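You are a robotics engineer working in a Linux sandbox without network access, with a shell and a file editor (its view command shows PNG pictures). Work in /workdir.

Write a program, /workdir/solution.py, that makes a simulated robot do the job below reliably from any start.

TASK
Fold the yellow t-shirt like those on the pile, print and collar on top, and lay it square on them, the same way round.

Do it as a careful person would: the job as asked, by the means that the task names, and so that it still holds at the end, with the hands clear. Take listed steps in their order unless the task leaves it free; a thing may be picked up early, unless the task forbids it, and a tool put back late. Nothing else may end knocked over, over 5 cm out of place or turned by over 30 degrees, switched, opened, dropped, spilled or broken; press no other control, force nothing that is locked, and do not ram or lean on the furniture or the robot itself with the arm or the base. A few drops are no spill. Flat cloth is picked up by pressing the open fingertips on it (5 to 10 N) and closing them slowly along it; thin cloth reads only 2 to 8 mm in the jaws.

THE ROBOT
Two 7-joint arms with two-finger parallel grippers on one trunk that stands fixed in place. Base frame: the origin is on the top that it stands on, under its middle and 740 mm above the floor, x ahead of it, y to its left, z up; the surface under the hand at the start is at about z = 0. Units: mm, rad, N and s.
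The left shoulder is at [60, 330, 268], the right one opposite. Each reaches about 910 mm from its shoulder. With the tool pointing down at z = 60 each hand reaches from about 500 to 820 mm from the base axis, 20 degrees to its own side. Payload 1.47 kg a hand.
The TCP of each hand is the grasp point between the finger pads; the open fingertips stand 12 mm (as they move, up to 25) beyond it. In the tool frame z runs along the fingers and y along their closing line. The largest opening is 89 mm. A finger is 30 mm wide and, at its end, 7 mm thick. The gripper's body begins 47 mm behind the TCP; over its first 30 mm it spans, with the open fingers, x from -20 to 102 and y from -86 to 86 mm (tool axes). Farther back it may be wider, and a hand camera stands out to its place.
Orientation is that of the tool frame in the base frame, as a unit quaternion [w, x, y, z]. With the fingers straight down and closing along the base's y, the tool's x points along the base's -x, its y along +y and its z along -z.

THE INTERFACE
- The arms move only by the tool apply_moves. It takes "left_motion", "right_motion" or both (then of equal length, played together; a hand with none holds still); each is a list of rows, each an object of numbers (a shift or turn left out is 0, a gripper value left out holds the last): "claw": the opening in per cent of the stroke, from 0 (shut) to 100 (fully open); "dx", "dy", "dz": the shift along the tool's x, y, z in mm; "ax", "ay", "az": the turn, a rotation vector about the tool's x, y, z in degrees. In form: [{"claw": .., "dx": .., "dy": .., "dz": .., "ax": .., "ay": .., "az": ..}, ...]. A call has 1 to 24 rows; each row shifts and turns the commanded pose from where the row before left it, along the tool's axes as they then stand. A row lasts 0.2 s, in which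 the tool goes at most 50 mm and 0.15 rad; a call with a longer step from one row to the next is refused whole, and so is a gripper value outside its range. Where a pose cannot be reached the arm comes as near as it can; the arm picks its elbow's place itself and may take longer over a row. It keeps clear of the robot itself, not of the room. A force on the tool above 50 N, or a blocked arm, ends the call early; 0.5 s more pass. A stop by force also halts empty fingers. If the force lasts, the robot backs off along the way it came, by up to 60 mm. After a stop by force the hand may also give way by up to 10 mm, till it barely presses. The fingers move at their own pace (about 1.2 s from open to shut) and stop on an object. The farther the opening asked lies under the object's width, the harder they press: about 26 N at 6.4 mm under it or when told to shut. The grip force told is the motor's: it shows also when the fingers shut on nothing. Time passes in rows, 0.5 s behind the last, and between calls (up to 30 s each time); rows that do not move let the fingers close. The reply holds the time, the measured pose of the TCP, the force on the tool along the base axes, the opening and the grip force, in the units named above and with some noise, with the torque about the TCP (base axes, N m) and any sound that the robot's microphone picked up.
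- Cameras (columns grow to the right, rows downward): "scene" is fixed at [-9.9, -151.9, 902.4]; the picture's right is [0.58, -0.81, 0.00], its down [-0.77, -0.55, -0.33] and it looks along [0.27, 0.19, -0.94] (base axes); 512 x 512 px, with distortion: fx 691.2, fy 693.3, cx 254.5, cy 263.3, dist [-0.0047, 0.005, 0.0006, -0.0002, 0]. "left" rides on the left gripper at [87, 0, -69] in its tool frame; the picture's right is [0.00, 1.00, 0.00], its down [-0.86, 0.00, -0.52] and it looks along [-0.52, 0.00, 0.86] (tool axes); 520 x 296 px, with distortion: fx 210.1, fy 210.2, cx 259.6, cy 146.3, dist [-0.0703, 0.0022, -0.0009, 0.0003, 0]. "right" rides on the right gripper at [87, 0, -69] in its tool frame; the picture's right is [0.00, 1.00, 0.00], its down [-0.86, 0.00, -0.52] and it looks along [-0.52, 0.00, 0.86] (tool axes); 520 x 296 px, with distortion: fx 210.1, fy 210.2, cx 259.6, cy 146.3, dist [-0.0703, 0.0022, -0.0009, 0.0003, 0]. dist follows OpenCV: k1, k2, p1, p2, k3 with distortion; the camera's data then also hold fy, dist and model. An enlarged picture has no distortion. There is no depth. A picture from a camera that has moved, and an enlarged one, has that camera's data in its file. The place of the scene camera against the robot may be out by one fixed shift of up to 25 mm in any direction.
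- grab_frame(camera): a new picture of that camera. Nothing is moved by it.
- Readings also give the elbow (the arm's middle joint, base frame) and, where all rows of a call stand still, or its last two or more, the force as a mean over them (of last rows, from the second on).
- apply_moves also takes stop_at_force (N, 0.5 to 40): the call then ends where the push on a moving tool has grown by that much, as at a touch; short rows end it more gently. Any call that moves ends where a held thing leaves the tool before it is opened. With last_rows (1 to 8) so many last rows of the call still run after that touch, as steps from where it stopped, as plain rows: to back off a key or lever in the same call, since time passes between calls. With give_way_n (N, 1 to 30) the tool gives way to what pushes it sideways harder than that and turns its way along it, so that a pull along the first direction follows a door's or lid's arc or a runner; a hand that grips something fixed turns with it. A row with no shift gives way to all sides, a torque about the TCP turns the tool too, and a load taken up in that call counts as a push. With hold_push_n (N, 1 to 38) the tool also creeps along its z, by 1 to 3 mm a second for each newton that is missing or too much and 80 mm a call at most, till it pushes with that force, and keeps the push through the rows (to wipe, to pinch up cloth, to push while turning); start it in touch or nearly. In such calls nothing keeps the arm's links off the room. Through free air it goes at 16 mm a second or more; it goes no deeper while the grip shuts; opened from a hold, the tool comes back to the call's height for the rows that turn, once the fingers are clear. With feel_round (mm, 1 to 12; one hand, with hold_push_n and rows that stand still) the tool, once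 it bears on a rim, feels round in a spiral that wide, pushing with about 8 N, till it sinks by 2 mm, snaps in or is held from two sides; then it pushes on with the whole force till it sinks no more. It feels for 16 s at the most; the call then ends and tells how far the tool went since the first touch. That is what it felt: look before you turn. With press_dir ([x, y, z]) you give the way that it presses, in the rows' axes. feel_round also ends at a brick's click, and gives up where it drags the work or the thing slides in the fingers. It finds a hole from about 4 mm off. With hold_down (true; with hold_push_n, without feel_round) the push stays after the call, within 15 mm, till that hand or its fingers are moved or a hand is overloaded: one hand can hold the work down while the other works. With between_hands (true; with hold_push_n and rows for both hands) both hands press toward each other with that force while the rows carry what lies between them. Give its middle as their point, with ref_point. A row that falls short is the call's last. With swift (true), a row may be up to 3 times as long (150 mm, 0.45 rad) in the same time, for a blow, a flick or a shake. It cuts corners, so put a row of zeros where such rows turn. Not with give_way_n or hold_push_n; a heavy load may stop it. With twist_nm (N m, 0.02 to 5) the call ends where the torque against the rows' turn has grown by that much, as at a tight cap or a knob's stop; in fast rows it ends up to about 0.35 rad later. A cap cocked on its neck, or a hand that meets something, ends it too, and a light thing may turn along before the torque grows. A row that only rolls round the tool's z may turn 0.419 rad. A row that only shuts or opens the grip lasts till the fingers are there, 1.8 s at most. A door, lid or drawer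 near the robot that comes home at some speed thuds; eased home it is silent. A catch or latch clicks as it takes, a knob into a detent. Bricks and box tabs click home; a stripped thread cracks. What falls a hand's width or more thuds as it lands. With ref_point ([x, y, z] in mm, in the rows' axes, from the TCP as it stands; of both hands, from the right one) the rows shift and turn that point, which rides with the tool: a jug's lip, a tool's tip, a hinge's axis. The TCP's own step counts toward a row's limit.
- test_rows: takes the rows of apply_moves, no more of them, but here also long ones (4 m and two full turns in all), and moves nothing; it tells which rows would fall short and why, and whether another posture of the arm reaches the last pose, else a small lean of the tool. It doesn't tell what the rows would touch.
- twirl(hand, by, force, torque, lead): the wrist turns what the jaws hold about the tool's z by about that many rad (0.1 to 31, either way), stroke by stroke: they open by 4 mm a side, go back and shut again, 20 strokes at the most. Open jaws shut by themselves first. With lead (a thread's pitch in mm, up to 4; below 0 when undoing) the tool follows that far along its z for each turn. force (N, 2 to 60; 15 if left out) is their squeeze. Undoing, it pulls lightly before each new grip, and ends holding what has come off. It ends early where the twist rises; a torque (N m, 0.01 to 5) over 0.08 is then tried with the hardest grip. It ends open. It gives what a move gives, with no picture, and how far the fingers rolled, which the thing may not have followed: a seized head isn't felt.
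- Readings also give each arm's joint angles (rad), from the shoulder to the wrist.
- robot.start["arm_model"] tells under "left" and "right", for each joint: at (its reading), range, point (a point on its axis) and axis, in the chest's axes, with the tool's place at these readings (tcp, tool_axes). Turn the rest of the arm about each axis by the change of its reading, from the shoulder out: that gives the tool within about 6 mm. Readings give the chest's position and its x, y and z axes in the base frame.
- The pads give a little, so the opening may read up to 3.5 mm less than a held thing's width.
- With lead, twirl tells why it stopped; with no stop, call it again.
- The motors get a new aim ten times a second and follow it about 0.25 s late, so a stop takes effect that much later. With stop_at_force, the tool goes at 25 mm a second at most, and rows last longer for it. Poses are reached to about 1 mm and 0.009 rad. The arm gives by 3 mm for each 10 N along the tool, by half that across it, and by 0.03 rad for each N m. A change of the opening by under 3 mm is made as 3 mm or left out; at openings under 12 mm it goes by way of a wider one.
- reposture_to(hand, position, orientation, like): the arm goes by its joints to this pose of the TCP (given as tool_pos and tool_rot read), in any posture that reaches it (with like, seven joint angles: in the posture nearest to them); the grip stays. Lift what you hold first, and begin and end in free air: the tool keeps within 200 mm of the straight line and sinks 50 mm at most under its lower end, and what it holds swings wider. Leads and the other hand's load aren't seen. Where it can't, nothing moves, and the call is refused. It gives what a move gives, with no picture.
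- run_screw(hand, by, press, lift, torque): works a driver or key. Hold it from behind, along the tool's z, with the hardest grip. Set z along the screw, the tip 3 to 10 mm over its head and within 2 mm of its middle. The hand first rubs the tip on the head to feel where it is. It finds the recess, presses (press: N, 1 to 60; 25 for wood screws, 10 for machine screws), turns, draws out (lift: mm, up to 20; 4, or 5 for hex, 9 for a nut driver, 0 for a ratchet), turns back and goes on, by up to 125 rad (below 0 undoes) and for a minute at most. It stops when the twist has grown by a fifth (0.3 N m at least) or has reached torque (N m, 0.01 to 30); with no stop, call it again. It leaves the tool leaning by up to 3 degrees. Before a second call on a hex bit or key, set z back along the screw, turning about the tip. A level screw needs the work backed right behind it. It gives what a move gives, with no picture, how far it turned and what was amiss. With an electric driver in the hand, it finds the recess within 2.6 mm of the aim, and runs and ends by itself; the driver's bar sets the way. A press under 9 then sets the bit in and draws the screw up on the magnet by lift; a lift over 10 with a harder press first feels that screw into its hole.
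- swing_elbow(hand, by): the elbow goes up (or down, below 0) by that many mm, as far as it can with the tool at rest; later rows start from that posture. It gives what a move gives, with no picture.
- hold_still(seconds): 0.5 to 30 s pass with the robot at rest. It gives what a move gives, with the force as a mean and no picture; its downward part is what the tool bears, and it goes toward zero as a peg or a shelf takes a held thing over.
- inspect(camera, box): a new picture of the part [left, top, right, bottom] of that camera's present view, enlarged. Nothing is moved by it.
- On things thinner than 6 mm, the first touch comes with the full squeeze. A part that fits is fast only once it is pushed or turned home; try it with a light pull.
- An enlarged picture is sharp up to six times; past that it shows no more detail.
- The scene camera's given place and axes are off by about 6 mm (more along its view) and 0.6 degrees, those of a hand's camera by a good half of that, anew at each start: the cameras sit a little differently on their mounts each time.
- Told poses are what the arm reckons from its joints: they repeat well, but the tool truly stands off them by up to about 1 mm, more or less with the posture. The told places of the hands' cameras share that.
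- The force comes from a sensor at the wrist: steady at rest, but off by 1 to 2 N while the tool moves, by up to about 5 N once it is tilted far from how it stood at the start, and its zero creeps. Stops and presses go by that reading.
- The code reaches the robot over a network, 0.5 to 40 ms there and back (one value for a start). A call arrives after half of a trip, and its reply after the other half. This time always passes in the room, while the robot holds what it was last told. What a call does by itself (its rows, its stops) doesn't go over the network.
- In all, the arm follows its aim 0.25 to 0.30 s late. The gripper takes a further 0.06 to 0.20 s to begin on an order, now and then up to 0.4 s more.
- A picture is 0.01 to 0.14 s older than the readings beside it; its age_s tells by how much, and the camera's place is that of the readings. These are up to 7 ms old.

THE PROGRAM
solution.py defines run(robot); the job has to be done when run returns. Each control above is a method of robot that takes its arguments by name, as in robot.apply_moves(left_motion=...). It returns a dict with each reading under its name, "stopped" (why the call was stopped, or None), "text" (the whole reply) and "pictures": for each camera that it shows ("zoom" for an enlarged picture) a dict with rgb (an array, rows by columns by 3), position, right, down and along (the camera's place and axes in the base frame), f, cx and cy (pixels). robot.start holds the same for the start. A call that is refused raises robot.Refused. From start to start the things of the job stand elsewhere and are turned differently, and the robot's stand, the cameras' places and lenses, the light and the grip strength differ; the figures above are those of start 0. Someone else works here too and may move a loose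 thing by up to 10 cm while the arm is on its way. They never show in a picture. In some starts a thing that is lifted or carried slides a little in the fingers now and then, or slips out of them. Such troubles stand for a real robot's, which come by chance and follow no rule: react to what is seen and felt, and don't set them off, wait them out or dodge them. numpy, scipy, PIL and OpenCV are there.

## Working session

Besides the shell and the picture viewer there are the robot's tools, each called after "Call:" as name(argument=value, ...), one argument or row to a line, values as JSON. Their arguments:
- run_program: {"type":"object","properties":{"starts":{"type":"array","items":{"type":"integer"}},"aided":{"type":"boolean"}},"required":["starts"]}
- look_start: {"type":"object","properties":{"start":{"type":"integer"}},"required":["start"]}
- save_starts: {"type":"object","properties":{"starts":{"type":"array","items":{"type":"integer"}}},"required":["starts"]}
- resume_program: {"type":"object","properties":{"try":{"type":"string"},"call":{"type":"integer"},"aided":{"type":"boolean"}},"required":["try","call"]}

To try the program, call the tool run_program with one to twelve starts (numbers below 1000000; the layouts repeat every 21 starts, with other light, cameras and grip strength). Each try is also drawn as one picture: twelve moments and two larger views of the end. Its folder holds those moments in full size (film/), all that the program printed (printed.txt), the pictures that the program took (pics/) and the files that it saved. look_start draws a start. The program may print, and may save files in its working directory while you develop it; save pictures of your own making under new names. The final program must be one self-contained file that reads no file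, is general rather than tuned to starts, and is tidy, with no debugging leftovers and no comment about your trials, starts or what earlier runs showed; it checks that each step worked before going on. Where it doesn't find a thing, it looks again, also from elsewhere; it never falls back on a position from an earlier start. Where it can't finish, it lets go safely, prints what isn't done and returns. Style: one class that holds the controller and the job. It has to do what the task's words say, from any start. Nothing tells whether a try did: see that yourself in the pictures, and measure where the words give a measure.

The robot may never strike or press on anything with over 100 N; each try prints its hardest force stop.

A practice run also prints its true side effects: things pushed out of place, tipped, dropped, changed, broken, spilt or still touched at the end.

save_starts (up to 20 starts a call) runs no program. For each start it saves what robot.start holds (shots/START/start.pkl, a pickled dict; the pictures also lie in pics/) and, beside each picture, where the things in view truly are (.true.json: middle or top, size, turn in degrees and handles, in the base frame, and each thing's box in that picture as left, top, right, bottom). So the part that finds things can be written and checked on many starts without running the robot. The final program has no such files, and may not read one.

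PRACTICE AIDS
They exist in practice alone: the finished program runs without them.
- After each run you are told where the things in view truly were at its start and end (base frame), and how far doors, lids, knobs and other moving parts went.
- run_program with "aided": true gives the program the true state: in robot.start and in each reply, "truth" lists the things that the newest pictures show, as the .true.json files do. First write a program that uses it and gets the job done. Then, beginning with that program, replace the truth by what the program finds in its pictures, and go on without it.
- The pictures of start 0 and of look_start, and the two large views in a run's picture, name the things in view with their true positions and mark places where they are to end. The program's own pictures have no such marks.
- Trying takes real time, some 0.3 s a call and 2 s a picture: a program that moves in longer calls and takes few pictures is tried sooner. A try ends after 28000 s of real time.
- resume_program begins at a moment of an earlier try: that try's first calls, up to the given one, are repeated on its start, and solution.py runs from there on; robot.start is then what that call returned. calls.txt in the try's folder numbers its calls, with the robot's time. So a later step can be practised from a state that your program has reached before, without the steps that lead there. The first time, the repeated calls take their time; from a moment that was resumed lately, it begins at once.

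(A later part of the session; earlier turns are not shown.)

```bash
cd /workdir; cat src/5_see.py
```

```text
    # ---------------------------------------------------------------------- seeing

    @staticmethod
    def project(picture, points):
        offset = points - np.array(picture["position"])
        depth = np.maximum(offset @ picture["along"], 1.0)
        x, y = offset @ picture["right"] / depth, offset @ picture["down"] / depth
        if "dist" in picture:
            square = np.minimum(x * x + y * y, 3.0)
            gain = 1 + picture["dist"][0] * square + picture["dist"][1] * square ** 2
            x, y = x * gain, y * gain
        return np.stack([picture["cx"] + picture["f"] * x, picture["cy"] + picture.get("fy", picture["f"]) * y], -1)

    def colours(self, view, z):
        """Masks on the table's grid, for things at height z: yellow cloth, blue print, table.

        Of the pictures in a view, a later one counts wherever it shows the place.
        """
        flat = np.zeros(GRID + (3,), np.float32)
        for picture in view:
            pixels = self.project(picture, np.dstack([self.cells, np.full(GRID, z)])).astype(np.float32)
            shown = ((pixels > 1) & (pixels < np.array(picture["rgb"].shape[1::-1]) - 2)).all(-1)
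            flat[shown] = cv2.remap(cv2.GaussianBlur(picture["rgb"], (0, 0), 0.7), pixels, None, cv2.INTER_LINEAR)[shown]
        red, green, blue = np.moveaxis(flat, -1, 0)
        yellow = (green > 1.6 * blue) & (red > 0.9 * green) & (red < 1.7 * green) & (red > 40)
        printed = (blue > 1.25 * green) & (red > 0.72 * green) & (blue > 45)
        table = (green > 1.22 * red) & (blue > 1.1 * red) & (blue < 1.35 * green) & (green > 35)
        x, y = np.moveaxis(self.cells, -1, 0)
        inside = (x < self.far + 20) & (y > self.ends[0] - 20) & (y < self.ends[1] + 20)
        return yellow & inside, ndimage.binary_opening(printed & inside), table

    @staticmethod
    def blobs(mask, least):
        """The connected parts of a mask with at least that area, the largest first."""
        labels, _ = ndimage.label(mask)
        areas = np.bincount(labels.ravel())[1:] * CELL ** 2
        return [labels == index + 1 for index in np.argsort(-areas) if areas[index] >= least]

    @staticmethod
    def solid(yellow, printed):
        mask = ndimage.binary_closing(yellow | printed, iterations=2)
        return ndimage.binary_opening(ndimage.binary_fill_holes(mask), iterations=1)

    def picture(self, hand, box=None):
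        """A picture from a hand's camera, or a part of it enlarged, with the camera's calibrated place."""
        if box is None:
            picture = self.robot.grab_frame(camera=hand)["pictures"][hand]
        else:
            picture = self.robot.inspect(camera=hand, box=box)["pictures"]["zoom"]
        axes = np.array([picture["right"], picture["down"], picture["along"]])
        shift, turn = self.mounts.get(hand, np.zeros((2, 3))) @ axes
        right, down, along = Rotation.from_rotvec(turn).apply(axes)
        return dict(picture, position=picture["position"] + shift, right=right, down=down, along=along)

    def snap(self, hand, target):
        """A view from a hand's camera: its whole picture, and the part round a target enlarged."""
        wide = self.picture(hand)
        size = np.array(wide["rgb"].shape[1::-1])
        corner = np.clip(self.project(wide, target) - 0.3 * size, 0, 0.4 * size)
        return [wide, self.picture(hand, np.r_[corner, corner + 0.6 * size].astype(int).tolist())]

    def viewpoint(self, hand, eye, yaw=0.0, pitch=-12.0):
        """The cost and the pose with which a hand's camera stands at a place, turned about as asked."""
        poses = np.array([[0, 0, 0, turn, pitch - more, 0] for turn in YAWS for more in (0, 6, 12)], float)
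        poses[:, :3] = eye - tool_frame(poses)[1] @ EYE
        costs = 10 * self.lone_strain(hand, poses, self.pile, 15.0)
        costs += abs(poses[:, 3] - yaw) / 30 + (pitch - poses[:, 4]) / 12
        return costs.min(), poses[costs.argmin()]

    def look(self, target, ahead, height):
        """Brings a hand's camera over a target, or somewhat ahead of it. Returns the hand and its view."""
        choices = {hand: self.viewpoint(hand, above(target + [ahead, 0, 0], height)) for hand in HANDS}
        hand = min(HANDS, key=lambda hand: choices[hand][0] - 3 * (hand in self.mounts) - SIDE[hand] * target[1] / 300)
        self.hover({hand: [choices[hand][1]]}, 100)
        return hand, self.snap(hand, target)

    def calibrate(self, hand, mark):
        """Finds how a camera sits on its hand from several sights of a print. Returns the print's height, or None."""
        self.mounts.pop(hand, None)
        outward = heading(mark[:2] - SHOULDER[hand][:2])
        spreads = np.array([2.0, 3.0, 3.0, 4.0, 0.005, 0.005, 0.005])
        rows, sides = [np.eye(9)[2:] / spreads[:, None]], [np.eye(7)[0] * PILE_HEIGHT / spreads]
        for aside, z, yaw, pitch in SIGHTS:
            eye = above(mark[:2] + aside * SIDE[hand] * unit(outward + 90), z)
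            cost, pose = self.viewpoint(hand, eye, outward / 2 + yaw, pitch)
            if cost > 9:
                continue
            with suppress(Mishap):
                self.hover({hand: [pose]}, 100)
            view = self.snap(hand, mark)
            seen = self.print_centre(view, mark[2], mark[:2])
            if seen is not None and length(seen - mark[:2]) < 50:
                axes = np.array([view[0]["right"], view[0]["down"], view[0]["along"]])
                ray = above(seen, mark[2]) - view[0]["position"]
                square = np.eye(3) - np.outer(ray, ray) / (ray @ ray)
                rows.append(square @ np.hstack([np.eye(3), -axes.T, np.cross(ray, axes).T]))
                sides.append(square @ view[0]["position"])
        fit, misfit = np.linalg.lstsq(np.vstack(rows), np.concatenate(sides), rcond=None)[:2]
        self.note("calibrated", hand, len(rows) - 1, fit[:6], np.degrees(fit[6:]) * 10, misfit)
        if len(rows) < 4 or misfit.sum() > 150:
            return None
        self.mounts[hand] = fit[3:].reshape(2, 3)
        return fit[2]

    def survey(self):
        """Measures the table with both cameras. Returns where prints and yellow things lie."""
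        for hand in sorted(HANDS, key=lambda hand: -SIDE[hand] * self.aim[hand][1]):
            self.travel(hand, np.array([450.0, 220.0 * SIDE[hand], 460.0, 0.0, -20.0, 0.0]))
        self.set_claws(HANDS, 0)
        views = [[self.picture(hand)] for hand in HANDS]
        table = np.logical_or(*[self.colours(view, 0.0)[2] for view in views])
        table = self.cells[self.blobs(ndimage.binary_opening(table, iterations=3), 0)[0]]
        self.ends = tuple(np.percentile(table[:, 1], [0.1, 99.9]))
        self.far = np.median([table[abs(table[:, 1] - y) < 20, 0].max() for y in np.arange(-300, 301, 50)])
        prints, things = [], []
        for view in views:
            yellow, printed, _ = self.colours(view, 45.0)
            prints += [self.cells[blob] for blob in self.blobs(ndimage.binary_closing(printed, iterations=4), 1200)]
            things += [self.cells[blob] for blob in self.blobs(self.solid(yellow, printed), 9000)]
        return [[points.mean(0) for points in sorted(found, key=len, reverse=True)] for found in (prints, things)]

    def print_centre(self, view, z, near):
        """The middle of the round print that lies nearest to a place, also if a part of it is hidden."""
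        printed = ndimage.binary_closing(self.colours(view, z)[1], iterations=3)
        centres = []
        for blob in self.blobs(ndimage.binary_fill_holes(printed), 4000):
            middle, circle = self.cells[blob].mean(0), cv2.minEnclosingCircle(self.cells[blob].astype(np.float32))[0]
            centres.append(middle if length(middle - circle) < 2.5 else np.array(circle))
        return min(centres, key=lambda centre: length(centre - near), default=None)

    def fit_pile(self, view, top, mark):
        """The folded shirt whose print has its middle at a mark, or None."""
        mask = self.solid(*self.colours(view, top)[:2]) & (length(self.cells - mark) < 230)
        cores = [self.cells[blob] for blob in self.blobs(ndimage.binary_opening(mask, iterations=8), 20000)]
        if not cores:
            return None
        core = min(cores, key=lambda points: length(points - mark).min())
        centre, size, angle = cv2.minAreaRect(core.astype(np.float32))
        collar = max(angle + np.arange(0, 360, 90), key=lambda turn: unit(turn) @ (centre - mark))
        lie = Lie(np.array(centre), unit(collar))
        points = local(lie, self.cells[mask])
        points = points[(abs(points) < abs(local(lie, core)).max(0) + 14).all(1)]
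        low, high = np.percentile(points, [0.1, 99.9], axis=0)
        if len(points) * CELL ** 2 < 0.82 * np.prod(high - low) or not 150 < min(size) < max(size) < 290:
            return None
        middle = (low + high) / 2
        return Pile(placed(lie, *middle), wrap(collar), *(high - low + CELL), top, local(lie, mark) - middle)

    def measure_pile(self, near, top=None):
        """Looks at the pile from straight above, or returns None. A camera is calibrated at its first sight of it."""
        pile = None
        for _ in range(4):
            hand, view = self.look(above(near, top or PILE_HEIGHT), 0, 470.0)
            mark = self.print_centre(view, top or PILE_HEIGHT, near)
            if mark is None:
                return None
            if top is None or (hand not in self.mounts and not self.stacked):
                top = self.calibrate(hand, above(mark, top or PILE_HEIGHT)) or top
                continue
            pile = self.fit_pile(view, top, mark)
            if pile is None and self.pile and length(mark - near) < 170:
                return self.pile._replace(centre=mark - placed(pile_lie(self.pile), *self.pile.mark) + self.pile.centre)
            if pile is None or length(pile.centre - near) < 70:
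                break
            near = pile.centre
        return pile

    def find_pile(self):
        """Finds the pile and the shirt anywhere on the table."""
        for _ in range(2):
            prints, things = self.survey()
            for near in prints[:3] + things[:3]:
                pile = self.measure_pile(near)
                if pile is not None:
                    self.pile = pile
                    self.spot = next((thing for thing in things if pile_distance(pile, thing) > 60), self.spot)
                    return
        raise Mishap("the pile is not in sight")

    def check_pile(self):
        """Sees where the pile now stands, by the print and the heading of its top shirt."""
        seen = self.measure_pile(self.pile.centre, self.pile.top)
        if seen is None:
            self.find_pile()
            return
        pile = self.pile._replace(centre=placed(pile_lie(seen), *seen.mark), collar=seen.collar - self.pile.skew + seen.skew)
        self.pile = pile._replace(centre=placed(pile_lie(pile), *np.negative(pile.mark)))

    def cloth_in(self, view, z=5.0):
        """The loose shirt in a view, or None."""
        yellow, printed, _ = self.colours(view, z)
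        eye = np.array(view[0]["position"])
        corners = pile_corners(self.pile, 12)
        corners = np.vstack([corners, eye[:2] + (corners - eye[:2]) * (eye[2] - z) / (eye[2] - self.pile.top)])
        hidden = np.zeros(GRID, np.uint8)
        cv2.fillConvexPoly(hidden, cv2.convexHull(((corners - ORIGIN) / CELL)[:, ::-1].astype(np.int32)), 1)
        found = self.blobs(self.solid(yellow, printed) & (hidden == 0), 12000)
        if not found:
            return None
        contours, _ = cv2.findContours(found[0].astype(np.uint8), cv2.RETR_EXTERNAL, cv2.CHAIN_APPROX_NONE)
        outline = ORIGIN + CELL * max(contours, key=len)[:, 0, ::-1]
        return Cloth(self.cells[found[0]], outline, self.cells[printed & found[0]])

    def see_shirt(self):
        """Looks at the shirt from above, searching for it if need be, and sees that the pile is in its place."""
        for attempt in range(5):
            over = above([self.middle_line(), np.clip(self.spot[1], -520, 520)], 0)
            view = self.look(over, 90, 590.0)[1]
            expected = placed(pile_lie(self.pile), *self.pile.mark)
            mark = self.print_centre(view, self.pile.top, expected)
            if not attempt and mark is not None and 40 < length(mark - expected) < 130:
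                self.check_pile()
            cloth = self.cloth_in(view)
            if cloth is None:
                self.find_pile()
                continue
            self.spot = (cloth.outline.min(0) + cloth.outline.max(0)) / 2
            if abs(self.spot[1] - over[1]) < 130 or attempt > 2:
                return cloth
        raise Mishap("the shirt is not in sight")

    def see_closely(self, place):
        """Looks at a folded shirt from right above a place on it."""
        return self.cloth_in(self.look(above(place, 10), 0, 400.0)[1], 10.0) or self.see_shirt()

    # ---------------------------------------------------------------------- shapes

    def nip(self, cloth, tip, reach=36.0):
        """Where to pinch a corner of the cloth, and the closing line across it."""
        points = cloth.points[cloth.points[:, 0] < self.far - 8]
        reach += 1.5 * self.deeper()
        distances = length(points - tip)
        place = points[distances < distances.min() + reach].mean(0)
        inward = points[distances < distances.min() + 2 * reach].mean(0) - place
        return place, heading(inward) + 90

    @staticmethod
    def far_ends(cloth):
        """The two points of the outline that lie farthest apart, the left one first."""
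        hull = cv2.convexHull(cloth.outline.astype(np.float32))[:, 0].astype(float)
        distances = length(hull[:, None] - hull)
        return sorted(hull[list(np.unravel_index(distances.argmax(), distances.shape))], key=lambda end: -end[1])

    def find_hem(self, cloth, narrowest=0.86):
        """The hem's right and left corner, seen toward the collar, if the hem lies free."""
        corners = cv2.approxPolyDP(cloth.outline.astype(np.float32), 4.0, True)[:, 0].astype(float)
        best, least = None, 0.16
        for right, left in product(corners, repeat=2):
            if not 0.6 < length(left - right) / SHIRT_WIDTH < 1.08:
                continue
            lie = self.hem_lie([right, left])
            along, aside = local(lie, cloth.points).T
            low, high = self.edges(lie, cloth, 30, 60)
            if along.min() < -20 or not narrowest < (high - low) / SHIRT_WIDTH < 1.05:
                continue
            if len(cloth.printed) * CELL ** 2 > 2500 and (abs(local(lie, cloth.printed).mean(0) - [265, 0]) > 70).any():
                continue
            inside = (along > -6) & (abs(aside - (low + high) / 2) < (high - low) / 2 + 4 + 0.15 * along)
            stray = np.sum((along < 150) & ~inside) / 150
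            unfilled = [max(1 - np.sum(inside & (along > 0) & (along < depth)) * CELL ** 2 / (depth * (high - low)), 0)
                        for depth in (40, 150)]
            misfit = 3 * stray * CELL ** 2 / (high - low) + 0.5 * unfilled[0] + unfilled[1] + np.mean(along < -3)
            if misfit < least:
                best, least = [placed(lie, 0, low), placed(lie, 0, high)], misfit
        return best

    @staticmethod
    def edges(lie, cloth, start, end):
        """The right and the left edge of the cloth between two distances from the hem."""
        along, aside = local(lie, cloth.points).T
        band = aside[(along >= start) & (along < end)]
        return np.array([band.min(), band.max()]) if len(band) else np.zeros(2)

    @staticmethod
    def top_edge(lie, cloth, asides):
        along, aside = local(lie, cloth.points).T
        return np.array([along[abs(aside - at) < 3].max(initial=-50) for at in asides])

    @staticmethod
    def hem_lie(hem):
        return Lie(np.mean(hem, axis=0), -across(direction(hem[1] - hem[0])))

    def spread_lie(self, cloth, hem):
        """The middle line of a shirt that lies spread from hem to collar, else None."""
        lie = self.hem_lie(hem)
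        sides = np.array([self.edges(lie, cloth, start, start + 20) for start in range(20, 200, 20)])
        slope, offset = np.polyfit(np.arange(30, 200, 20), sides.mean(1), 1)
        guess = offset + slope * 300
        top = self.top_edge(lie, cloth, guess + np.arange(-150, 151, 3))
        lopsided = [np.std(top[at:at + 35] - top[at:at - 35:-1]) for at in range(35, 66)]
        neck = guess + 3 * (np.argmin(lopsided) - 15)
        origin = placed(lie, 0, offset)
        lie = Lie(origin, direction(placed(lie, SHIRT_LENGTH, (2 * neck + guess) / 3) - origin))
        top = self.top_edge(lie, cloth, [-115, -55, 55, 115]) / SHIRT_LENGTH
        halves = np.array([self.edges(lie, cloth, start, start + 20) for start in range(20, 340, 20)]) * [-1, 1]
        if (top > [0.87, 0.95, 0.95, 0.87]).all() and top.max() < 1.06 and halves.min() > 0.41 * SHIRT_WIDTH:
            return lie
        return None
```

```bash
cd /workdir; sed -n 1,330p src/6_job.py
```

```text
    # ------------------------------------------------------------ room on the table

    def pile_side(self, pile=None):
        return 1 if (pile or self.pile).centre[1] > 0 else -1

    def room(self, pile):
        """How far the free part of the table reaches toward the pile's side."""
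        return np.min(self.pile_side(pile) * pile_corners(pile)[:, 1]) - 50

    def middle_line(self):
        return min(360.0, self.far - 185)

    def room_needed(self):
        return np.interp(self.middle_line(), [275, 350], [170, 135])

    @staticmethod
    def room_wished(pile):
        """If the pile's collar points away, the farther hand takes the farther corner, which should then lie nearer."""
        return SHIRT_LENGTH / 2 + 48 * (abs(pile.collar) < 60)

    def work_centre(self, pile=None):
        """The middle of the place where the shirt is folded."""
        pile = pile or self.pile
        end = min(self.room(pile), self.room_wished(pile))
        return np.array([self.middle_line(), self.pile_side(pile) * (end - SHIRT_LENGTH / 2)])

    def wide_centre(self, reach):
        """The y about which the shirt may reach that far to either side."""
        return self.pile_side() * min(self.room(self.pile) - reach, 0)

    # ------------------------------------------------------------------- spreading

    def trails(self):
        """The two courses on which one hand draws the hanging shirt out across the table."""
        side = self.pile_side()
        inner = min(self.room(self.pile) - 20, 320)
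        outer = max(inner - 640, -430, side * self.ends[side < 0] + 130)
        line = np.array([[min(390.0, self.far - 130), side * y] for y in np.linspace(inner, outer, 4)])
        return [list(zip(places, (540, 360, 180, 25))) for places in (line, line[::-1])]

    def trail(self, cloth, tip):
        """Lifts the shirt by one corner and draws it out, so that its lowest corner trails."""
        place, jaws = self.nip(cloth, tip)
        choices = []
        for hand in sorted(HANDS, key=lambda hand: length(SHOULDER[hand][:2] - place)):
            for course in sorted(self.trails(), key=lambda course: -SIDE[hand] * course[0][0][1]):
                course = [(place, 130), ((place + course[0][0]) / 2, 400), *course]
                points = [{hand: Way(above(*point), bias=0.4)} for point in course]
                choices.append([self.approach({hand: (place, jaws)}), points, self.leaving(points[-1])])
        grasp, draw, retreat = self.best_plan(choices, self.pile)
        self.pinch(grasp, 50)
        self.glide(draw)
        end = self.aim[next(iter(draw))][:2]
        self.release(retreat)
        self.spot = end + 230 * direction(next(iter(draw.values()))[-3, :2] - end)
        return end

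    def stretch(self, most):
        """Draws the hands apart until the cloth between them is taut. Returns how far each went."""
        before = {hand: self.aim[hand].copy() for hand in HANDS}
        outward = direction((before["left"] - before["right"]) * [1, 1, 0, 0, 0, 0])
        self.glide({hand: [before[hand] + SIDE[hand] * most * outward] for hand in HANDS}, 10, stop_at_force=2.5)
        return length((self.aim["left"] - self.aim["right"])[:2]) / 2 - length((before["left"] - before["right"])[:2]) / 2

    def spread(self, cloth, tips, way, face_up):
        """Lifts the shirt by two corners, pulls it taut and lays it down going away (way 1) or coming back (-1).

        Returns where the hands let go, and whether the print is then due to be up.
        """
        nips = [self.nip(cloth, tip) for tip in tips]
        centre, span = (nips[0][0] + nips[1][0]) / 2, length(nips[0][0] - nips[1][0])
        outer = min(self.far - (35 if way > 0 else 65), 520.0)
        inner = max(outer - (270 if way > 0 else 295), 245.0 if way > 0 else 200.0)
        start, end = (inner, outer)[::way]
        y, wide = self.wide_centre(245), max(span, 480.0)

        def flips(line):
            return way * across(unit(line)) @ (cloth.points.mean(0) - centre) < 0

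        choices = []
        for spots in (dict(zip(HANDS, nips)), dict(zip(HANDS, nips[::-1]))):
            line = 90 + wrap(heading(spots["left"][0] - spots["right"][0]) - 90)
            jaws = [spots[hand][1] - line for hand in HANDS]
            lift, *lay = [self.pair(np.array([x, y]), z, 90, width, jaws, 0.02, bias=0.4) for x, z, width in (
                (350, 380, span - 10), (350, 380, wide), (start, 350, wide), (start, 300, wide),
                (0.4 * start + 0.6 * end, 140, wide), (end, 22, wide))]
            if abs(line - 90) < 112:
                choices.append((face_up != flips(line), [
                    self.approach(spots), [self.pair(centre, 120, line, span - 10, jaws), lift],
                    lay, self.leaving(lay[-1], (10 * way, 0))]))
        choices.sort(key=lambda choice: choice[0])
        grasp, lift, lay, retreat = self.best_plan([stages for _, stages in choices], self.pile)
        self.pinch(grasp)
        self.glide(lift)
        self.stretch(max(490 - span, 30) / 2)
        slack = (wide - (self.aim["left"][1] - self.aim["right"][1])) / 2 + 3
        shifts = {hand: (0, -SIDE[hand] * slack) for hand in HANDS}
        self.glide(self.shifted(lay, shifts), 38)
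        held = [self.aim[hand][:2] for hand in HANDS]
        self.release(self.shifted(retreat, shifts))
        self.spot = np.array([(start + end) / 2, y])
        return held, face_up != flips(heading(grasp["left"][-1] - grasp["right"][-1]))

    def laying(self, cloth, hem, face_up):
        """The ways to lift the shirt by its hem and lay it print down across the table."""
        lie = self.hem_lie(hem)
        asides = np.array([-1, 1]) * (length(hem[1] - hem[0]) / 2 - 24 - self.deeper())
        alongs = np.clip(-self.top_edge(Lie(lie.origin, -lie.axis), cloth, -asides), -15, 25) + 8 + self.deeper()
        places = [placed(lie, *pick) for pick in zip(alongs, asides)]
        centre, span = np.mean(places, axis=0), length(places[1] - places[0]) - 2
        goal = Lie(self.work_centre(), np.array([0.0, self.pile_side()]))
        choices = []
        for order in (1, -1):
            line = 90 + wrap(heading(order * across(lie.axis)) - 90)
            last = 90 + wrap(heading(order * across(goal.axis)) + 180 * face_up - 90, 359)
            if abs(line - 90) > 115 or abs(line - last) > 130:
                continue
            spots = {hand: (place, line + 90) for hand, place in zip(HANDS, places[::-order])}
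            crest = np.clip(centre + 170 * lie.axis, [330, -200], [420, 200])
            lift = [self.pair(centre + 45 * lie.axis, 120, line, span, firm=0.3),
                    self.pair((centre + 45 * lie.axis + crest) / 2, 330, line, span, firm=0.3)]
            turn = self.wheel((crest, placed(goal, SHIRT_LENGTH / 2 + 30, 0)), 455, (line, last), span)
            lay = [self.pair(placed(goal, SHIRT_LENGTH / 2 - back, 0), z, last, span, firm=0.3)
                   for back, z in ((-30, 425), (-10, 390), (175, 225), (305, 90), (370, 35))]
            lay.append(self.pair(placed(goal, 18 - SHIRT_LENGTH / 2, 0), 19, last, span, firm=0.5,
                                 lean=0.3 * goal.axis, bias=3.0))
            choices.append([self.approach(spots), lift + turn[:1], turn[1:], lay, self.leaving(lay[-1], -40 * goal.axis, 0)])
        return choices

    def lay_out(self, cloth, hem, face_up):
        """Lays the shirt out by its hem. Returns False if the arms cannot turn it as needed."""
        try:
            grasp, lift, turn, lay, retreat = self.best_plan(self.laying(cloth, hem, face_up), self.pile)
        except Mishap:
            return False
        self.pinch(grasp, 40, self.hem_lie(hem).axis)
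        self.glide(lift, 40)
        self.glide(turn, 30)
        self.settle(1.5)
        self.glide(lay, 34)
        self.release(retreat, 35)
        self.spot = self.work_centre()
        return True

    @staticmethod
    def next_tips(cloth, held, farther):
        """The corner that trailed when the shirt was last laid down, and the held end farther from it or nearer."""
        normal = across(held[0] - held[1])
        free = cloth.outline[(cloth.outline @ normal * np.sign((cloth.points.mean(0) - held[0]) @ normal)).argmax()]
        end = (max if farther else min)(held, key=lambda place: length(place - free))
        distances = length(cloth.outline - end)
        near = cloth.outline[distances < distances.min() + 70]
        return [free, near[(near @ direction(end - cloth.points.mean(0))).argmax()]]

    def sleeve_tips(self, cloth, hem):
        """The tips of both sleeves, of a shirt whose hem lies free."""
        points = local(self.hem_lie(hem), cloth.outline)
        return [cloth.outline[(points @ [0.4, 0.92 * side]).argmax()] for side in (-1, 1)]

    def faces_up(self, cloth, hem, guess):
        """Whether the shirt's front is up, as far as that shows; the shoulders may be flopped over the print."""
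        shown = len(cloth.printed) * CELL ** 2
        if not hem:
            return shown > 1500
        lie = self.hem_lie(hem)
        top = self.top_edge(lie, cloth, [0])[0]
        if shown > 40:
            return local(lie, cloth.printed)[:, 0].min() < top - 50
        return guess and top < 0.85 * SHIRT_LENGTH

    def flatten(self):
        """Works on the shirt until it lies spread and print down. Returns the cloth and its lie."""
        trails, spreads, lays, held, face_up = 0, 0, 0, [], False
        for _ in range(SPREAD_MOVES):
            cloth = self.make_room()
            hem = None if trails else self.find_hem(cloth, 0.74 if spreads == 3 else 0.86)
            face_up = self.faces_up(cloth, hem, face_up)
            ends = self.far_ends(cloth)
            try:
                if hem:
                    lie = self.spread_lie(cloth, hem)
                    if lie and not face_up and self.lies_ready(lie):
                        return cloth, lie
                    whole = local(self.hem_lie(hem), cloth.points)[:, 0].max() > 0.96 * SHIRT_LENGTH
                    taut = length(hem[0] - hem[1]) > 0.86 * SHIRT_WIDTH
                    if taut and lays < 1 + whole and self.lay_out(cloth, hem, face_up):
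                        spreads, lays, held, face_up = 0, lays + 1, [], False
                    else:
                        held, face_up = self.spread(cloth, self.sleeve_tips(cloth, hem), -1, face_up)
                        spreads, lays = 2, 0
                elif 0 < spreads < 4:
                    held, face_up = self.spread(cloth, self.next_tips(cloth, held, spreads != 2), (-1) ** spreads, face_up)
                    spreads += 1
                elif not spreads and length(ends[0] - ends[1]) > 475 - 35 * trails:
                    held, face_up = self.spread(cloth, ends, 1, face_up)
                    trails, spreads, lays = 0, 1, 0
                else:
                    origin = held[0] if len(held) == 1 else cloth.points.mean(0)
                    held = [self.trail(cloth, cloth.outline[length(cloth.outline - origin).argmax()])]
                    trails, spreads, lays = trails + 1, 0, 0
            except Mishap as mishap:
                self.note(mishap)
                if not isinstance(mishap, Miss) or self.misses > 3:
                    self.recover()
                    trails, spreads, lays, held = 0, 4, 0, []
        raise Mishap("the shirt would not lie flat")

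    def lies_ready(self, lie):
        middle = placed(lie, SHIRT_LENGTH / 2, 0)
        return lie.axis[1] * self.pile_side() > 0.96 and (abs(middle - self.work_centre()) < [35, 60]).all()

    def note(self, *words):
        pass

    # --------------------------------------------------------------------- folding

    def crease_seen(self, hand, lie, side, along):
        """How far off the middle the crease lies beside a hand that holds a flap, or None."""
        yellow, _, table = self.colours([self.picture(hand)], 8.0)
        edge = self.cells[ndimage.binary_opening(yellow) & ndimage.binary_dilation(table, iterations=3)]
        points = local(lie, edge) * [1, side]
        points = points[(abs(points[:, 0] - along) < 35) & (points[:, 1] > 55) & (points[:, 1] < 150)]
        return np.median(points[:, 1]) + 2 if len(points) > 15 else None

    def turning(self, starts, ways, inward, top=22.0, tilt=0.0):
        """The stages that pinch a flap at starts {hand: place} and turn it over by ways {hand: distance}."""
        jaws = heading(inward)
        arc = [{hand: Way(above(start + share * ways[hand] * inward, rise * ways[hand] + z), jaws, 0.5,
                          -lean * inward, 3.0) for hand, start in starts.items()}
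               for share, rise, z, lean in ((0.15, 0.26, 5, 0.1), (0.5, 0.42, 12, 0.2), (0.87, 0.2, top - 4, 0.3),
                                            (1, 0, top, 0.3))]
        spots = {hand: (start, jaws) for hand, start in starts.items()}
        return [self.approach(spots, 0.0, tilt * inward), arc, self.leaving(arc[-1], 45 * inward, 0)]

    def flap(self, cloth, lie, side):
        """Where a hand is to pinch each part of one side that is not yet turned over, and its crease."""
        points = local(lie, cloth.outline[cloth.outline[:, 0] < self.far - 4]) * [1, side]
        corner = [0, (self.edges(lie, cloth, 30, 60) * side).max()]
        sleeve = points[points[:, 0] > 220]
        sleeve = sleeve[(sleeve @ [0.4, 0.92]).argmax()]
        return {hand: (self.nip(cloth, placed(lie, along, side * aside), 34)[0], self.pile.width / 2 + wider)
                for hand, (along, aside), wider in zip(HANDS[::-self.pile_side()], (corner, sleeve), (-4, 1))
                if aside > self.pile.width / 2 + 40}

    def fold_side(self, flap, lie, side):
        """Turns one side over onto the back, and draws it on until its crease lies right."""
        inward = -side * across(lie.axis)
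        starts = {hand: place - 6 * inward for hand, (place, _) in flap.items()}
        picks = {hand: local(lie, start + 17 * inward) * [1, side] for hand, start in starts.items()}
        ways = {hand: max(2 * (picks[hand][1] - crease) - SIDE_BEND - 20, 35) + 17 for hand, (_, crease) in flap.items()}
        grasp, turn, retreat = self.best_plan([self.turning(starts, ways, inward)], self.pile)
        self.pinch(grasp, 40, inward)
        self.glide(turn, 25)
        shifts = {}
        for hand, (_, crease) in flap.items():
            seen = self.crease_seen(hand, lie, side, np.clip(picks[hand][0] + 20, 50, 350))
            shifts[hand] = inward * (20 if seen is None else np.clip(2 * (seen - crease), -10, 60))
            self.note("crease", hand, picks[hand], seen, crease)
        self.glide(self.shifted({hand: path[-1:] for hand, path in turn.items()}, shifts), 15)
        self.release(self.shifted(retreat, shifts), 35)

    def tuck(self, lie, along, side, tip):
        """Takes the tip of a sleeve that sticks out over the strip's edge, and lays it farther in."""
        jaws, choices = heading(lie.axis), []
        for hand in sorted(HANDS, key=lambda hand: length(SHOULDER[hand][:2] - placed(lie, along, 0))):
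            arc = [{hand: Way(above(placed(lie, along, side * (tip - way)), z), jaws, 0.5)}
                   for way, z in ((12, 40), (50, 55), (85, 36))]
            spot = placed(lie, along, side * (tip - 5))
            choices.append([self.approach({hand: (spot, jaws)}, 11.0), arc, self.leaving(arc[-1], rise=25)])
        grasp, arc, retreat = self.best_plan(choices, self.pile)
        self.hover(grasp, 60)
        self.glide(grasp, 30)
        self.set_claws(grasp, 0)
        self.holding = set(grasp)
        with suppress(Mishap):
            self.glide(arc, 20)
        self.release(retreat, 35)

    def strip_lie(self, cloth, lie):
        """The middle line of the strip, and its edges row by row."""
        for _ in range(2):
            sides = np.array([self.edges(lie, cloth, row - 5, row + 5) for row in ROWS])
            first, second = (np.median(half.mean(1)) for half in np.array_split(sides, 2))
            start, end = (placed(lie, half.mean(), aside) for half, aside in zip(np.array_split(ROWS, 2), (first, second)))
            lie = Lie(start, direction(end - start))
            lie = Lie(placed(lie, np.percentile(local(lie, cloth.points)[:, 0], 1) - 4, 0), lie.axis)
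        return lie, np.array([self.edges(lie, cloth, row - 5, row + 5) for row in ROWS]) * [-1, 1]

    def fold_sides(self, cloth, lie):
        """Folds the spread shirt into a strip as wide as the pile. Returns the cloth and its lie."""
        first = 1 if across(lie.axis)[0] > 0 else -1
        for side in (first, -first):
            for _ in range(3):
                flap = self.flap(cloth, lie, side)
                if not flap:
                    break
                with suppress(Miss):
                    self.fold_side(flap, lie, side)
                cloth = self.see_shirt()
        return self.tidy(cloth, lie)

    def tidy(self, cloth, lie):
        """Turns in what sticks out of the strip, and checks its shape."""
        for attempt in range(3):
            lie, halves = self.strip_lie(cloth, lie)
            self.note("strip", *halves[::3].T.round())
            beyond = np.minimum(halves - ndimage.grey_opening(halves, (9, 1)), halves - self.pile.width / 2)
            row, column = np.unravel_index(beyond.argmax(), halves.shape)
            if beyond.max() < 8 or ROWS[row] < SHIRT_LENGTH / 2 or attempt == 2:
                break
            self.tuck(lie, ROWS[row], 2 * column - 1, halves[row, column])
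            cloth = self.see_shirt()
        widths = np.percentile(halves.sum(1), [25, 90]) - self.pile.width
        total = local(lie, cloth.points)[:, 0].max()
        self.note("strip widths", widths, "length", total, "neck", self.neck(cloth, lie))
        if widths[0] < -24 or widths[1] > 24 or abs(total - SHIRT_LENGTH) > 25 or abs(self.neck(cloth, lie)) > 20:
            raise Mishap("the sides did not fold evenly")
        return cloth, lie

    def neck(self, cloth, lie):
        """How far aside the middle between the collar's two corners lies."""
        points = local(lie, cloth.points)
        corners = []
        for side in (-1, 1):
            heights = points @ [1, 0.15 * side] - 100 * (side * points[:, 1] < 10)
            corners.append(points[heights > heights.max() - 4, 1].mean())
        return np.mean(corners)

    def halve(self, cloth, lie):
        """Turns the shoulders over onto the hem."""
```

```bash
cd /workdir; sed -n 330,640p src/6_job.py
```

```text
        """Turns the shoulders over onto the hem."""
        neck = self.neck(cloth, lie)
        low, high = self.edges(lie, cloth, SHIRT_LENGTH - 70, SHIRT_LENGTH - 45)
        asides = neck + np.array([-1, 1]) * np.clip(min(high - neck, neck - low) - 14, 62, 74)
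        alongs = self.top_edge(lie, cloth, asides) - 12 - self.deeper()
        starts = [placed(lie, *pick) for pick in zip(alongs, asides)]
        ways = 2 * alongs - alongs.mean() - 32
        self.note("halve", alongs, asides)
        choices = [self.turning(dict(zip(HANDS, starts[::order])), dict(zip(HANDS, ways[::order])),
                                -lie.axis, 24, 0.2) for order in (1, -1)]
        grasp, turn, retreat = self.best_plan(choices, self.pile)
        self.pinch(grasp, 46, -lie.axis, 5.0)
        self.glide(turn, 28)
        self.release(retreat, 35)
        self.spot = placed(lie, SHIRT_LENGTH / 4, 0)

    def packet_in(self, cloth, lie):
        """The halved shirt, with its middle line from the fold toward the collar; checks its shape."""
        for _ in range(2):
            start, end = np.percentile(local(lie, cloth.points)[:, 0], [0.5, 99.9])
            if abs(end - start - self.pile.length) > 40:
                raise Mishap("the halved shirt has the wrong length")
            lie = Lie(placed(lie, start, 0), lie.axis)
            rows = np.arange(20, end - start - 40, 10)
            sides = np.array([self.edges(lie, cloth, row - 5, row + 5) for row in rows])
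            slope, middle = np.polyfit(rows - rows.mean(), sides.mean(1), 1)
            asides = middle + np.arange(-65, 66, 10)
            tilt, fold = np.polyfit(asides - middle, -self.top_edge(Lie(lie.origin, -lie.axis), cloth, -asides), 1)
            axis = unit(heading(lie.axis) + np.degrees(slope - tilt) / 2)
            lie = Lie(placed(lie, rows.mean(), middle) - (rows.mean() - fold) * axis, axis)
        size = np.array([end - start, np.percentile(np.diff(sides), 80)]) - [self.pile.length, self.pile.width]
        mark = local(lie, cloth.printed).mean(0) if len(cloth.printed) * CELL ** 2 > 3000 else None
        self.note("packet", size, "crooked", np.degrees(slope + tilt), "print", mark, "neck", self.neck(cloth, lie))
        if mark is None or abs(mark[1]) > 20 or not ((size > [-16, -16]) & (size < [28, 26])).all():
            raise Mishap("the halved shirt is not neat")
        total = local(lie, cloth.points)[:, 0].max()
        asides = self.edges(lie, cloth, total - 65, total - 40) + [19, -19]
        along = self.top_edge(lie, cloth, np.r_[asides, asides + [-10, 10]]).max() - 19
        self.note("picks", along, asides, total)
        return Packet(lie, np.array([[along, aside] for aside in asides]), total)

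    def stacking(self, packet, pile):
        """The stages that lift the packet by its open end and lay it on a pile."""
        lie, picks, total = packet
        last = 90 + wrap(pile.collar, 180)
        order = 1 if abs(wrap(last - pile.collar - 90)) < 90 else -1
        line = 90 + wrap(heading(order * across(lie.axis)) - 90)
        line = line if abs(line - last) < 180 else line - 360 * np.sign(line - last)
        spots = {hand: (placed(lie, *pick), line + 90) for hand, pick in zip(HANDS, picks[::-order])}
        along, aside = np.mean(picks, axis=0)
        centre, span = placed(lie, along, aside), np.ptp(picks[:, 1]) + 2
        target = Lie(placed(pile_lie(pile), 6 - total / 2, aside), unit(pile.collar))
        hang = along - 27
        lift = [self.pair(centre - 40 * lie.axis, 90, line, span, firm=0.2)]
        lift += self.wheel((centre - 90 * lie.axis, placed(target, -15, 0)), pile.top + hang + 60, (line, last), span)
        lay = [self.pair(placed(target, share * hang, 0), pile.top + rise * hang + 26, last, span,
                         firm=max(0.2, share / 2), lean=-lean * target.axis, bias=2)
               for share, rise, lean in ((-0.08, 0.88, 0), (0.3, 0.68, 0.1), (0.7, 0.36, 0.3), (1, 0, 0.5))]
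        return [self.approach(spots, 0.0, -0.38 * lie.axis), lift[:1], lift[1:], lay, self.leaving(lay[-1], 60 * target.axis, 0)]

    def stack(self, packet):
        """Takes the packet through all its layers beside the collar, and lays it on the pile."""
        grasp, peel, lift, lay, retreat = self.best_plan([self.stacking(packet, self.pile)], self.pile)
        self.pinch(grasp, 64, -packet.lie.axis, 10.0)
        self.glide(peel, 25)
        self.stacked = True
        self.glide(lift, 30)
        self.settle(1.0)
        self.glide(lay, 20)
        self.release(retreat, 45)

    def lies_square(self):
        """Whether the shirt lies on the pile with its print in place and nothing sticking out; it then joins the pile."""
        pile, lie = self.pile, pile_lie(self.pile)
        view = self.look(above(pile.centre, pile.top), 0, 470.0)[1]
        mark = self.print_centre(view, pile.top + 28, pile.centre)
        if mark is None:
            return False
        mask = self.blobs(self.solid(*self.colours(view, pile.top + 20)[:2]), 0)[0]
        points = local(lie, self.cells[mask])
        beyond = np.array([-points.min(0), points.max(0)]) - [pile.length / 2, pile.width / 2]
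        off = local(lie, mark) - pile.mark
        self.note("square", beyond.ravel(), "print off", off)
        seen = self.fit_pile(view, pile.top + 28, mark)
        if seen is None or (beyond > [22, 18]).any() or (abs(off) > [28, 16]).any():
            return False
        self.pile = laden(pile)._replace(mark=local(lie, mark), skew=wrap(seen.collar - pile.collar))
        return True

    def take_away(self, places, z, courses):
        """Pinches the shirt at the first of some places that gives a hold, and sets it down elsewhere."""
        for place in places:
            hands = sorted(HANDS, key=lambda hand: length(SHOULDER[hand][:2] - (place + courses[0][0][0]) / 2))
            choices = [[self.approach({hand: (place, jaws)}, z)] for hand in hands for jaws in (90, 0)]
            with suppress(Mishap):
                self.pinch(self.best_plan(choices, None)[0], 50)
                self.set_down(courses)
                break
        self.recover()
        self.stacked = False

    # ------------------------------------------------------------ sliding the pile

    @staticmethod
    def slid(pile, cells):
        """The pile when it is moved by whole steps along its length and its width."""
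        steps = PUSH_STEP * np.asarray(cells)
        return pile._replace(centre=pile.centre + steps @ [unit(pile.collar), unit(pile.collar + 90)])

    def pushes(self, pile, cloth=None):
        """The ways to push squarely on a side of the pile, each with the steps from here at which it works."""
        cells = np.array(list(product(range(-26, 27), repeat=2)))
        x, y = self.slid(pile, cells).centre.T
        moved = self.slid(pile, cells[:, None])
        gaps = (pile_distance(moved, COLUMNS[:, :2]) - COLUMNS[:, 2]).min(-1)
        free = (gaps >= min(gaps[len(cells) // 2] - 1, 10)) & (x > 170) & (x <= max(self.far - 115, pile.centre[0]))
        free &= (y > self.ends[0] + 150) & (y < self.ends[1] - 150)
        if cloth:
            gaps = pile_distance(moved, cloth.outline[::4]).min(-1)
            free &= gaps >= min(gaps[len(cells) // 2] - 1, 25)
        cells, ways = cells[free], []
        for kind in sorted(set(product(HANDS, range(4), STANCES)) - self.barred):
            hand, face, (back, lean, aside, cost) = kind
            step, yaw = unit(90 * face).round().astype(int), pile.collar + 90 * face
            touch = placed(Lie(pile.centre, unit(yaw)), -(pile.length, pile.width)[face % 2] / 2 - 9, aside)
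            pose = np.array([*touch, 15 * np.sin(np.radians(lean)) - 9, yaw + 180 * back, lean * (2 * back - 1), 0])
            strain = 0.0
            for start, rise in ((cells - step, 120), (cells - step, 0), (cells, 0)):
                poses = pose + rise * UP + np.pad(self.slid(pile, start).centre - pile.centre, ((0, 0), (0, 4)))
                moved = None if back else self.slid(pile, cells[:, None])
                strain = np.maximum(strain, self.lone_strain(hand, self.outward(hand, poses), moved))
            ways.append(Push(hand, pose, step, cost, set(map(tuple, cells[strain < FAIR].tolist())), kind))
        return ways

    @staticmethod
    def outward(hand, poses):
        """The same poses, with their yaws counted from the way in which the arm reaches out."""
        reach = heading(poses[..., :2] - SHOULDER[hand][:2])
        return poses + np.multiply.outer(reach + wrap(poses[..., 3] - reach) - poses[..., 3], YAW)

    @staticmethod
    def routes(pushes, starts, sense):
        """The places that pushes lead to (sense 1) or come from (-1), each with its cost and the first push."""
        found, queue = {}, sorted((cost, cell, ()) for cell, cost in starts.items())
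        while queue:
            cost, cell, first = heappop(queue)
            if cell in found:
                continue
            found[cell] = cost, first
            for index, push in enumerate(pushes):
                (along, aside), count, there = (sense * push.step).tolist(), 0, cell
                while there in push.works:
                    if there not in found:
                        heappush(queue, (cost + 1 + push.cost + count / 25, there, first or (index, count)))
                    there, count = (there[0] + along, there[1] + aside), count + 1
        return found

    def shove(self, push, count):
        """Pushes the pile by its lowest shirt with both open fingers, and sees where it went."""
        forward = np.r_[(self.slid(self.pile, push.step).centre - self.pile.centre) / PUSH_STEP, 0, 0, 0, 0]
        hand, touch = push.hand, self.outward(push.hand, push.pose)
        self.home = self.pile.centre if self.home is None else self.home
        try:
            self.hover({hand: [touch - 25 * forward + 120 * UP]}, 100)
            self.glide({hand: [touch - 22 * forward]}, 30)
        except Mishap:
            self.barred.add(push.kind)
            self.glide({hand: [self.aim[hand] + max(110 - self.aim[hand][2], 0) * UP]})
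            return
        with suppress(Mishap):
            self.glide({hand: [touch + count * PUSH_STEP * forward]}, 18, stop_at_force=25)
        end = self.aim[hand]
        for _ in range(2):
            with suppress(Mishap):
                self.glide({hand: [end - 18 * forward, end - 25 * forward + 130 * UP]}, 30)
                break
        self.pile = self.pile._replace(centre=self.pile.centre + (end - touch)[:2])
        self.check_pile()

    def homing(self, cell):
        """The cost of leaving the pile at a place."""
        home = self.pile.centre if self.home is None else self.home
        return (length(self.slid(self.pile, cell).centre - home) / 20) ** 2

    def can_stack(self, pile, packet, limit=EASY):
        """Whether both hands can bring a packet onto a pile; without one, the packet that is still to be folded."""
        if packet is None:
            picks = np.array([[pile.length - 15, aside] for aside in (-72, 72)])
            packet = Packet(Lie(self.work_centre(pile), np.array([0, -self.pile_side(pile)])), picks, pile.length + 10)
        plan = self.plan(self.stacking(packet, pile)[2:], pile)
        return plan.strain < limit and plan.cost < 90 * limit

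    def slide_pile(self, cloth, packet=None):
        """Makes one push toward a place for the pile that is beside the work and within reach of both hands.

        Returns False if there is no such place from which it can also be pushed back.
        """
        pushes = self.pushes(self.pile, cloth)
        there = self.routes(pushes, {(0, 0): 0.0}, 1)
        homes = {cell: self.homing(cell) for cell in product(range(-26, 27), repeat=2) if self.homing(cell) < 3}
        back = self.routes(self.pushes(laden(self.pile)), homes, -1)
        options, tried = [], []
        for cell in there.keys() & back.keys() - {(0, 0)}:
            moved = self.slid(self.pile, cell)
            off = length(moved.centre - [min(360.0, self.far - 135), 350 * self.pile_side(moved)])
            if self.room(moved) >= self.room_needed() + 10 and off < 200:
                cramped = max(self.room_wished(moved) - self.room(moved), 0)
                options.append((there[cell][0] + back[cell][0] + off / 100 + cramped / 80, cell))
        for _, cell in sorted(options):
            if all(length(np.subtract(cell, other)) > 1.5 for other in tried):
                tried.append(cell)
                if self.can_stack(self.slid(self.pile, cell), packet):
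                    index, count = there[cell][1]
                    self.shove(pushes[index], count)
                    return True
        return False

    def make_room(self):
        """Slides the pile off the work place if it stands there. Returns the cloth as it then lies."""
        for _ in range(7):
            cloth = self.see_shirt()
            if self.room(self.pile) >= self.room_needed() - 10:
                return cloth
            if not self.slide_pile(cloth):
                aside = np.sign(self.pile.centre[1] - self.spot[1])
                goal = np.array([self.middle_line(), self.pile.centre[1] + 330 * aside])
                self.take_away([self.spot], 0.0, [[(goal, 520), (goal, 70)]])
        raise Mishap("there is no room to fold")

    def bring_pile(self, cloth, packet):
        """Sees where the pile is, and slides it nearer if both hands cannot reach it."""
        self.check_pile()
        for _ in range(5):
            if self.can_stack(self.pile, packet, FAIR) or not self.slide_pile(cloth, packet):
                return

    def return_pile(self):
        """Slides the pile back to where it stood."""
        for _ in range(6):
            if self.home is None or self.homing((0, 0)) < 1:
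                return
            pushes = self.pushes(self.pile)
            there = self.routes(pushes, {(0, 0): 0.0}, 1)
            first = there[min(there, key=lambda cell: there[cell][0] + self.homing(cell))][1]
            if not first:
                break
            self.shove(pushes[first[0]], first[1])
        if length(self.home - self.pile.centre) > 42:
            raise Mishap("the pile is not back in its place")

    # --------------------------------------------------------------------- the job

    def fold(self):
        """Folds the shirt from however it lies. Returns the cloth and the packet."""
        _, lie = self.fold_sides(*self.flatten())
        for _ in range(4):
            with suppress(Miss):
                self.halve(self.see_closely(placed(lie, SHIRT_LENGTH - 40, 0)), lie)
                break
        cloth = self.see_closely(placed(lie, SHIRT_LENGTH / 5, 0))
        return cloth, self.packet_in(cloth, Lie(lie.origin, -lie.axis))

    def fold_and_stack(self):
        """One go at the whole job. Raises Mishap unless the shirt ends square on the pile."""
        if self.stacked:
            places = [placed(pile_lie(self.pile), along, 0) for along in (40, -50, 0)]
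            self.take_away(places, self.pile.top + 12, self.trails())
        cloth, packet = self.fold()
        self.bring_pile(cloth, packet)
        for _ in range(3):
            with suppress(Miss):
                self.stack(packet)
                break
            packet = self.packet_in(self.see_closely(placed(packet.lie, 0.6 * packet.length, 0)), packet.lie)
        if not (self.stacked and self.lies_square()):
            raise Mishap("the shirt does not lie square on the pile")

    def run(self):
        undone = []
        for _ in range(ROUNDS):
            try:
                if self.pile is None:
                    self.find_pile()
                self.fold_and_stack()
                undone = []
                break
            except Mishap as mishap:
                undone = [mishap]
                self.note("MISHAP", mishap)
                with suppress(Mishap):
                    self.recover()
        for step in (self.return_pile, self.rest):
            try:
                step()
            except Mishap as mishap:
                undone.append(mishap)
        print("Not done: " + "; ".join(map(str, undone)) if undone else "The shirt lies folded on the pile.")


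def run(robot):
    ShirtFolder(robot).run()
```

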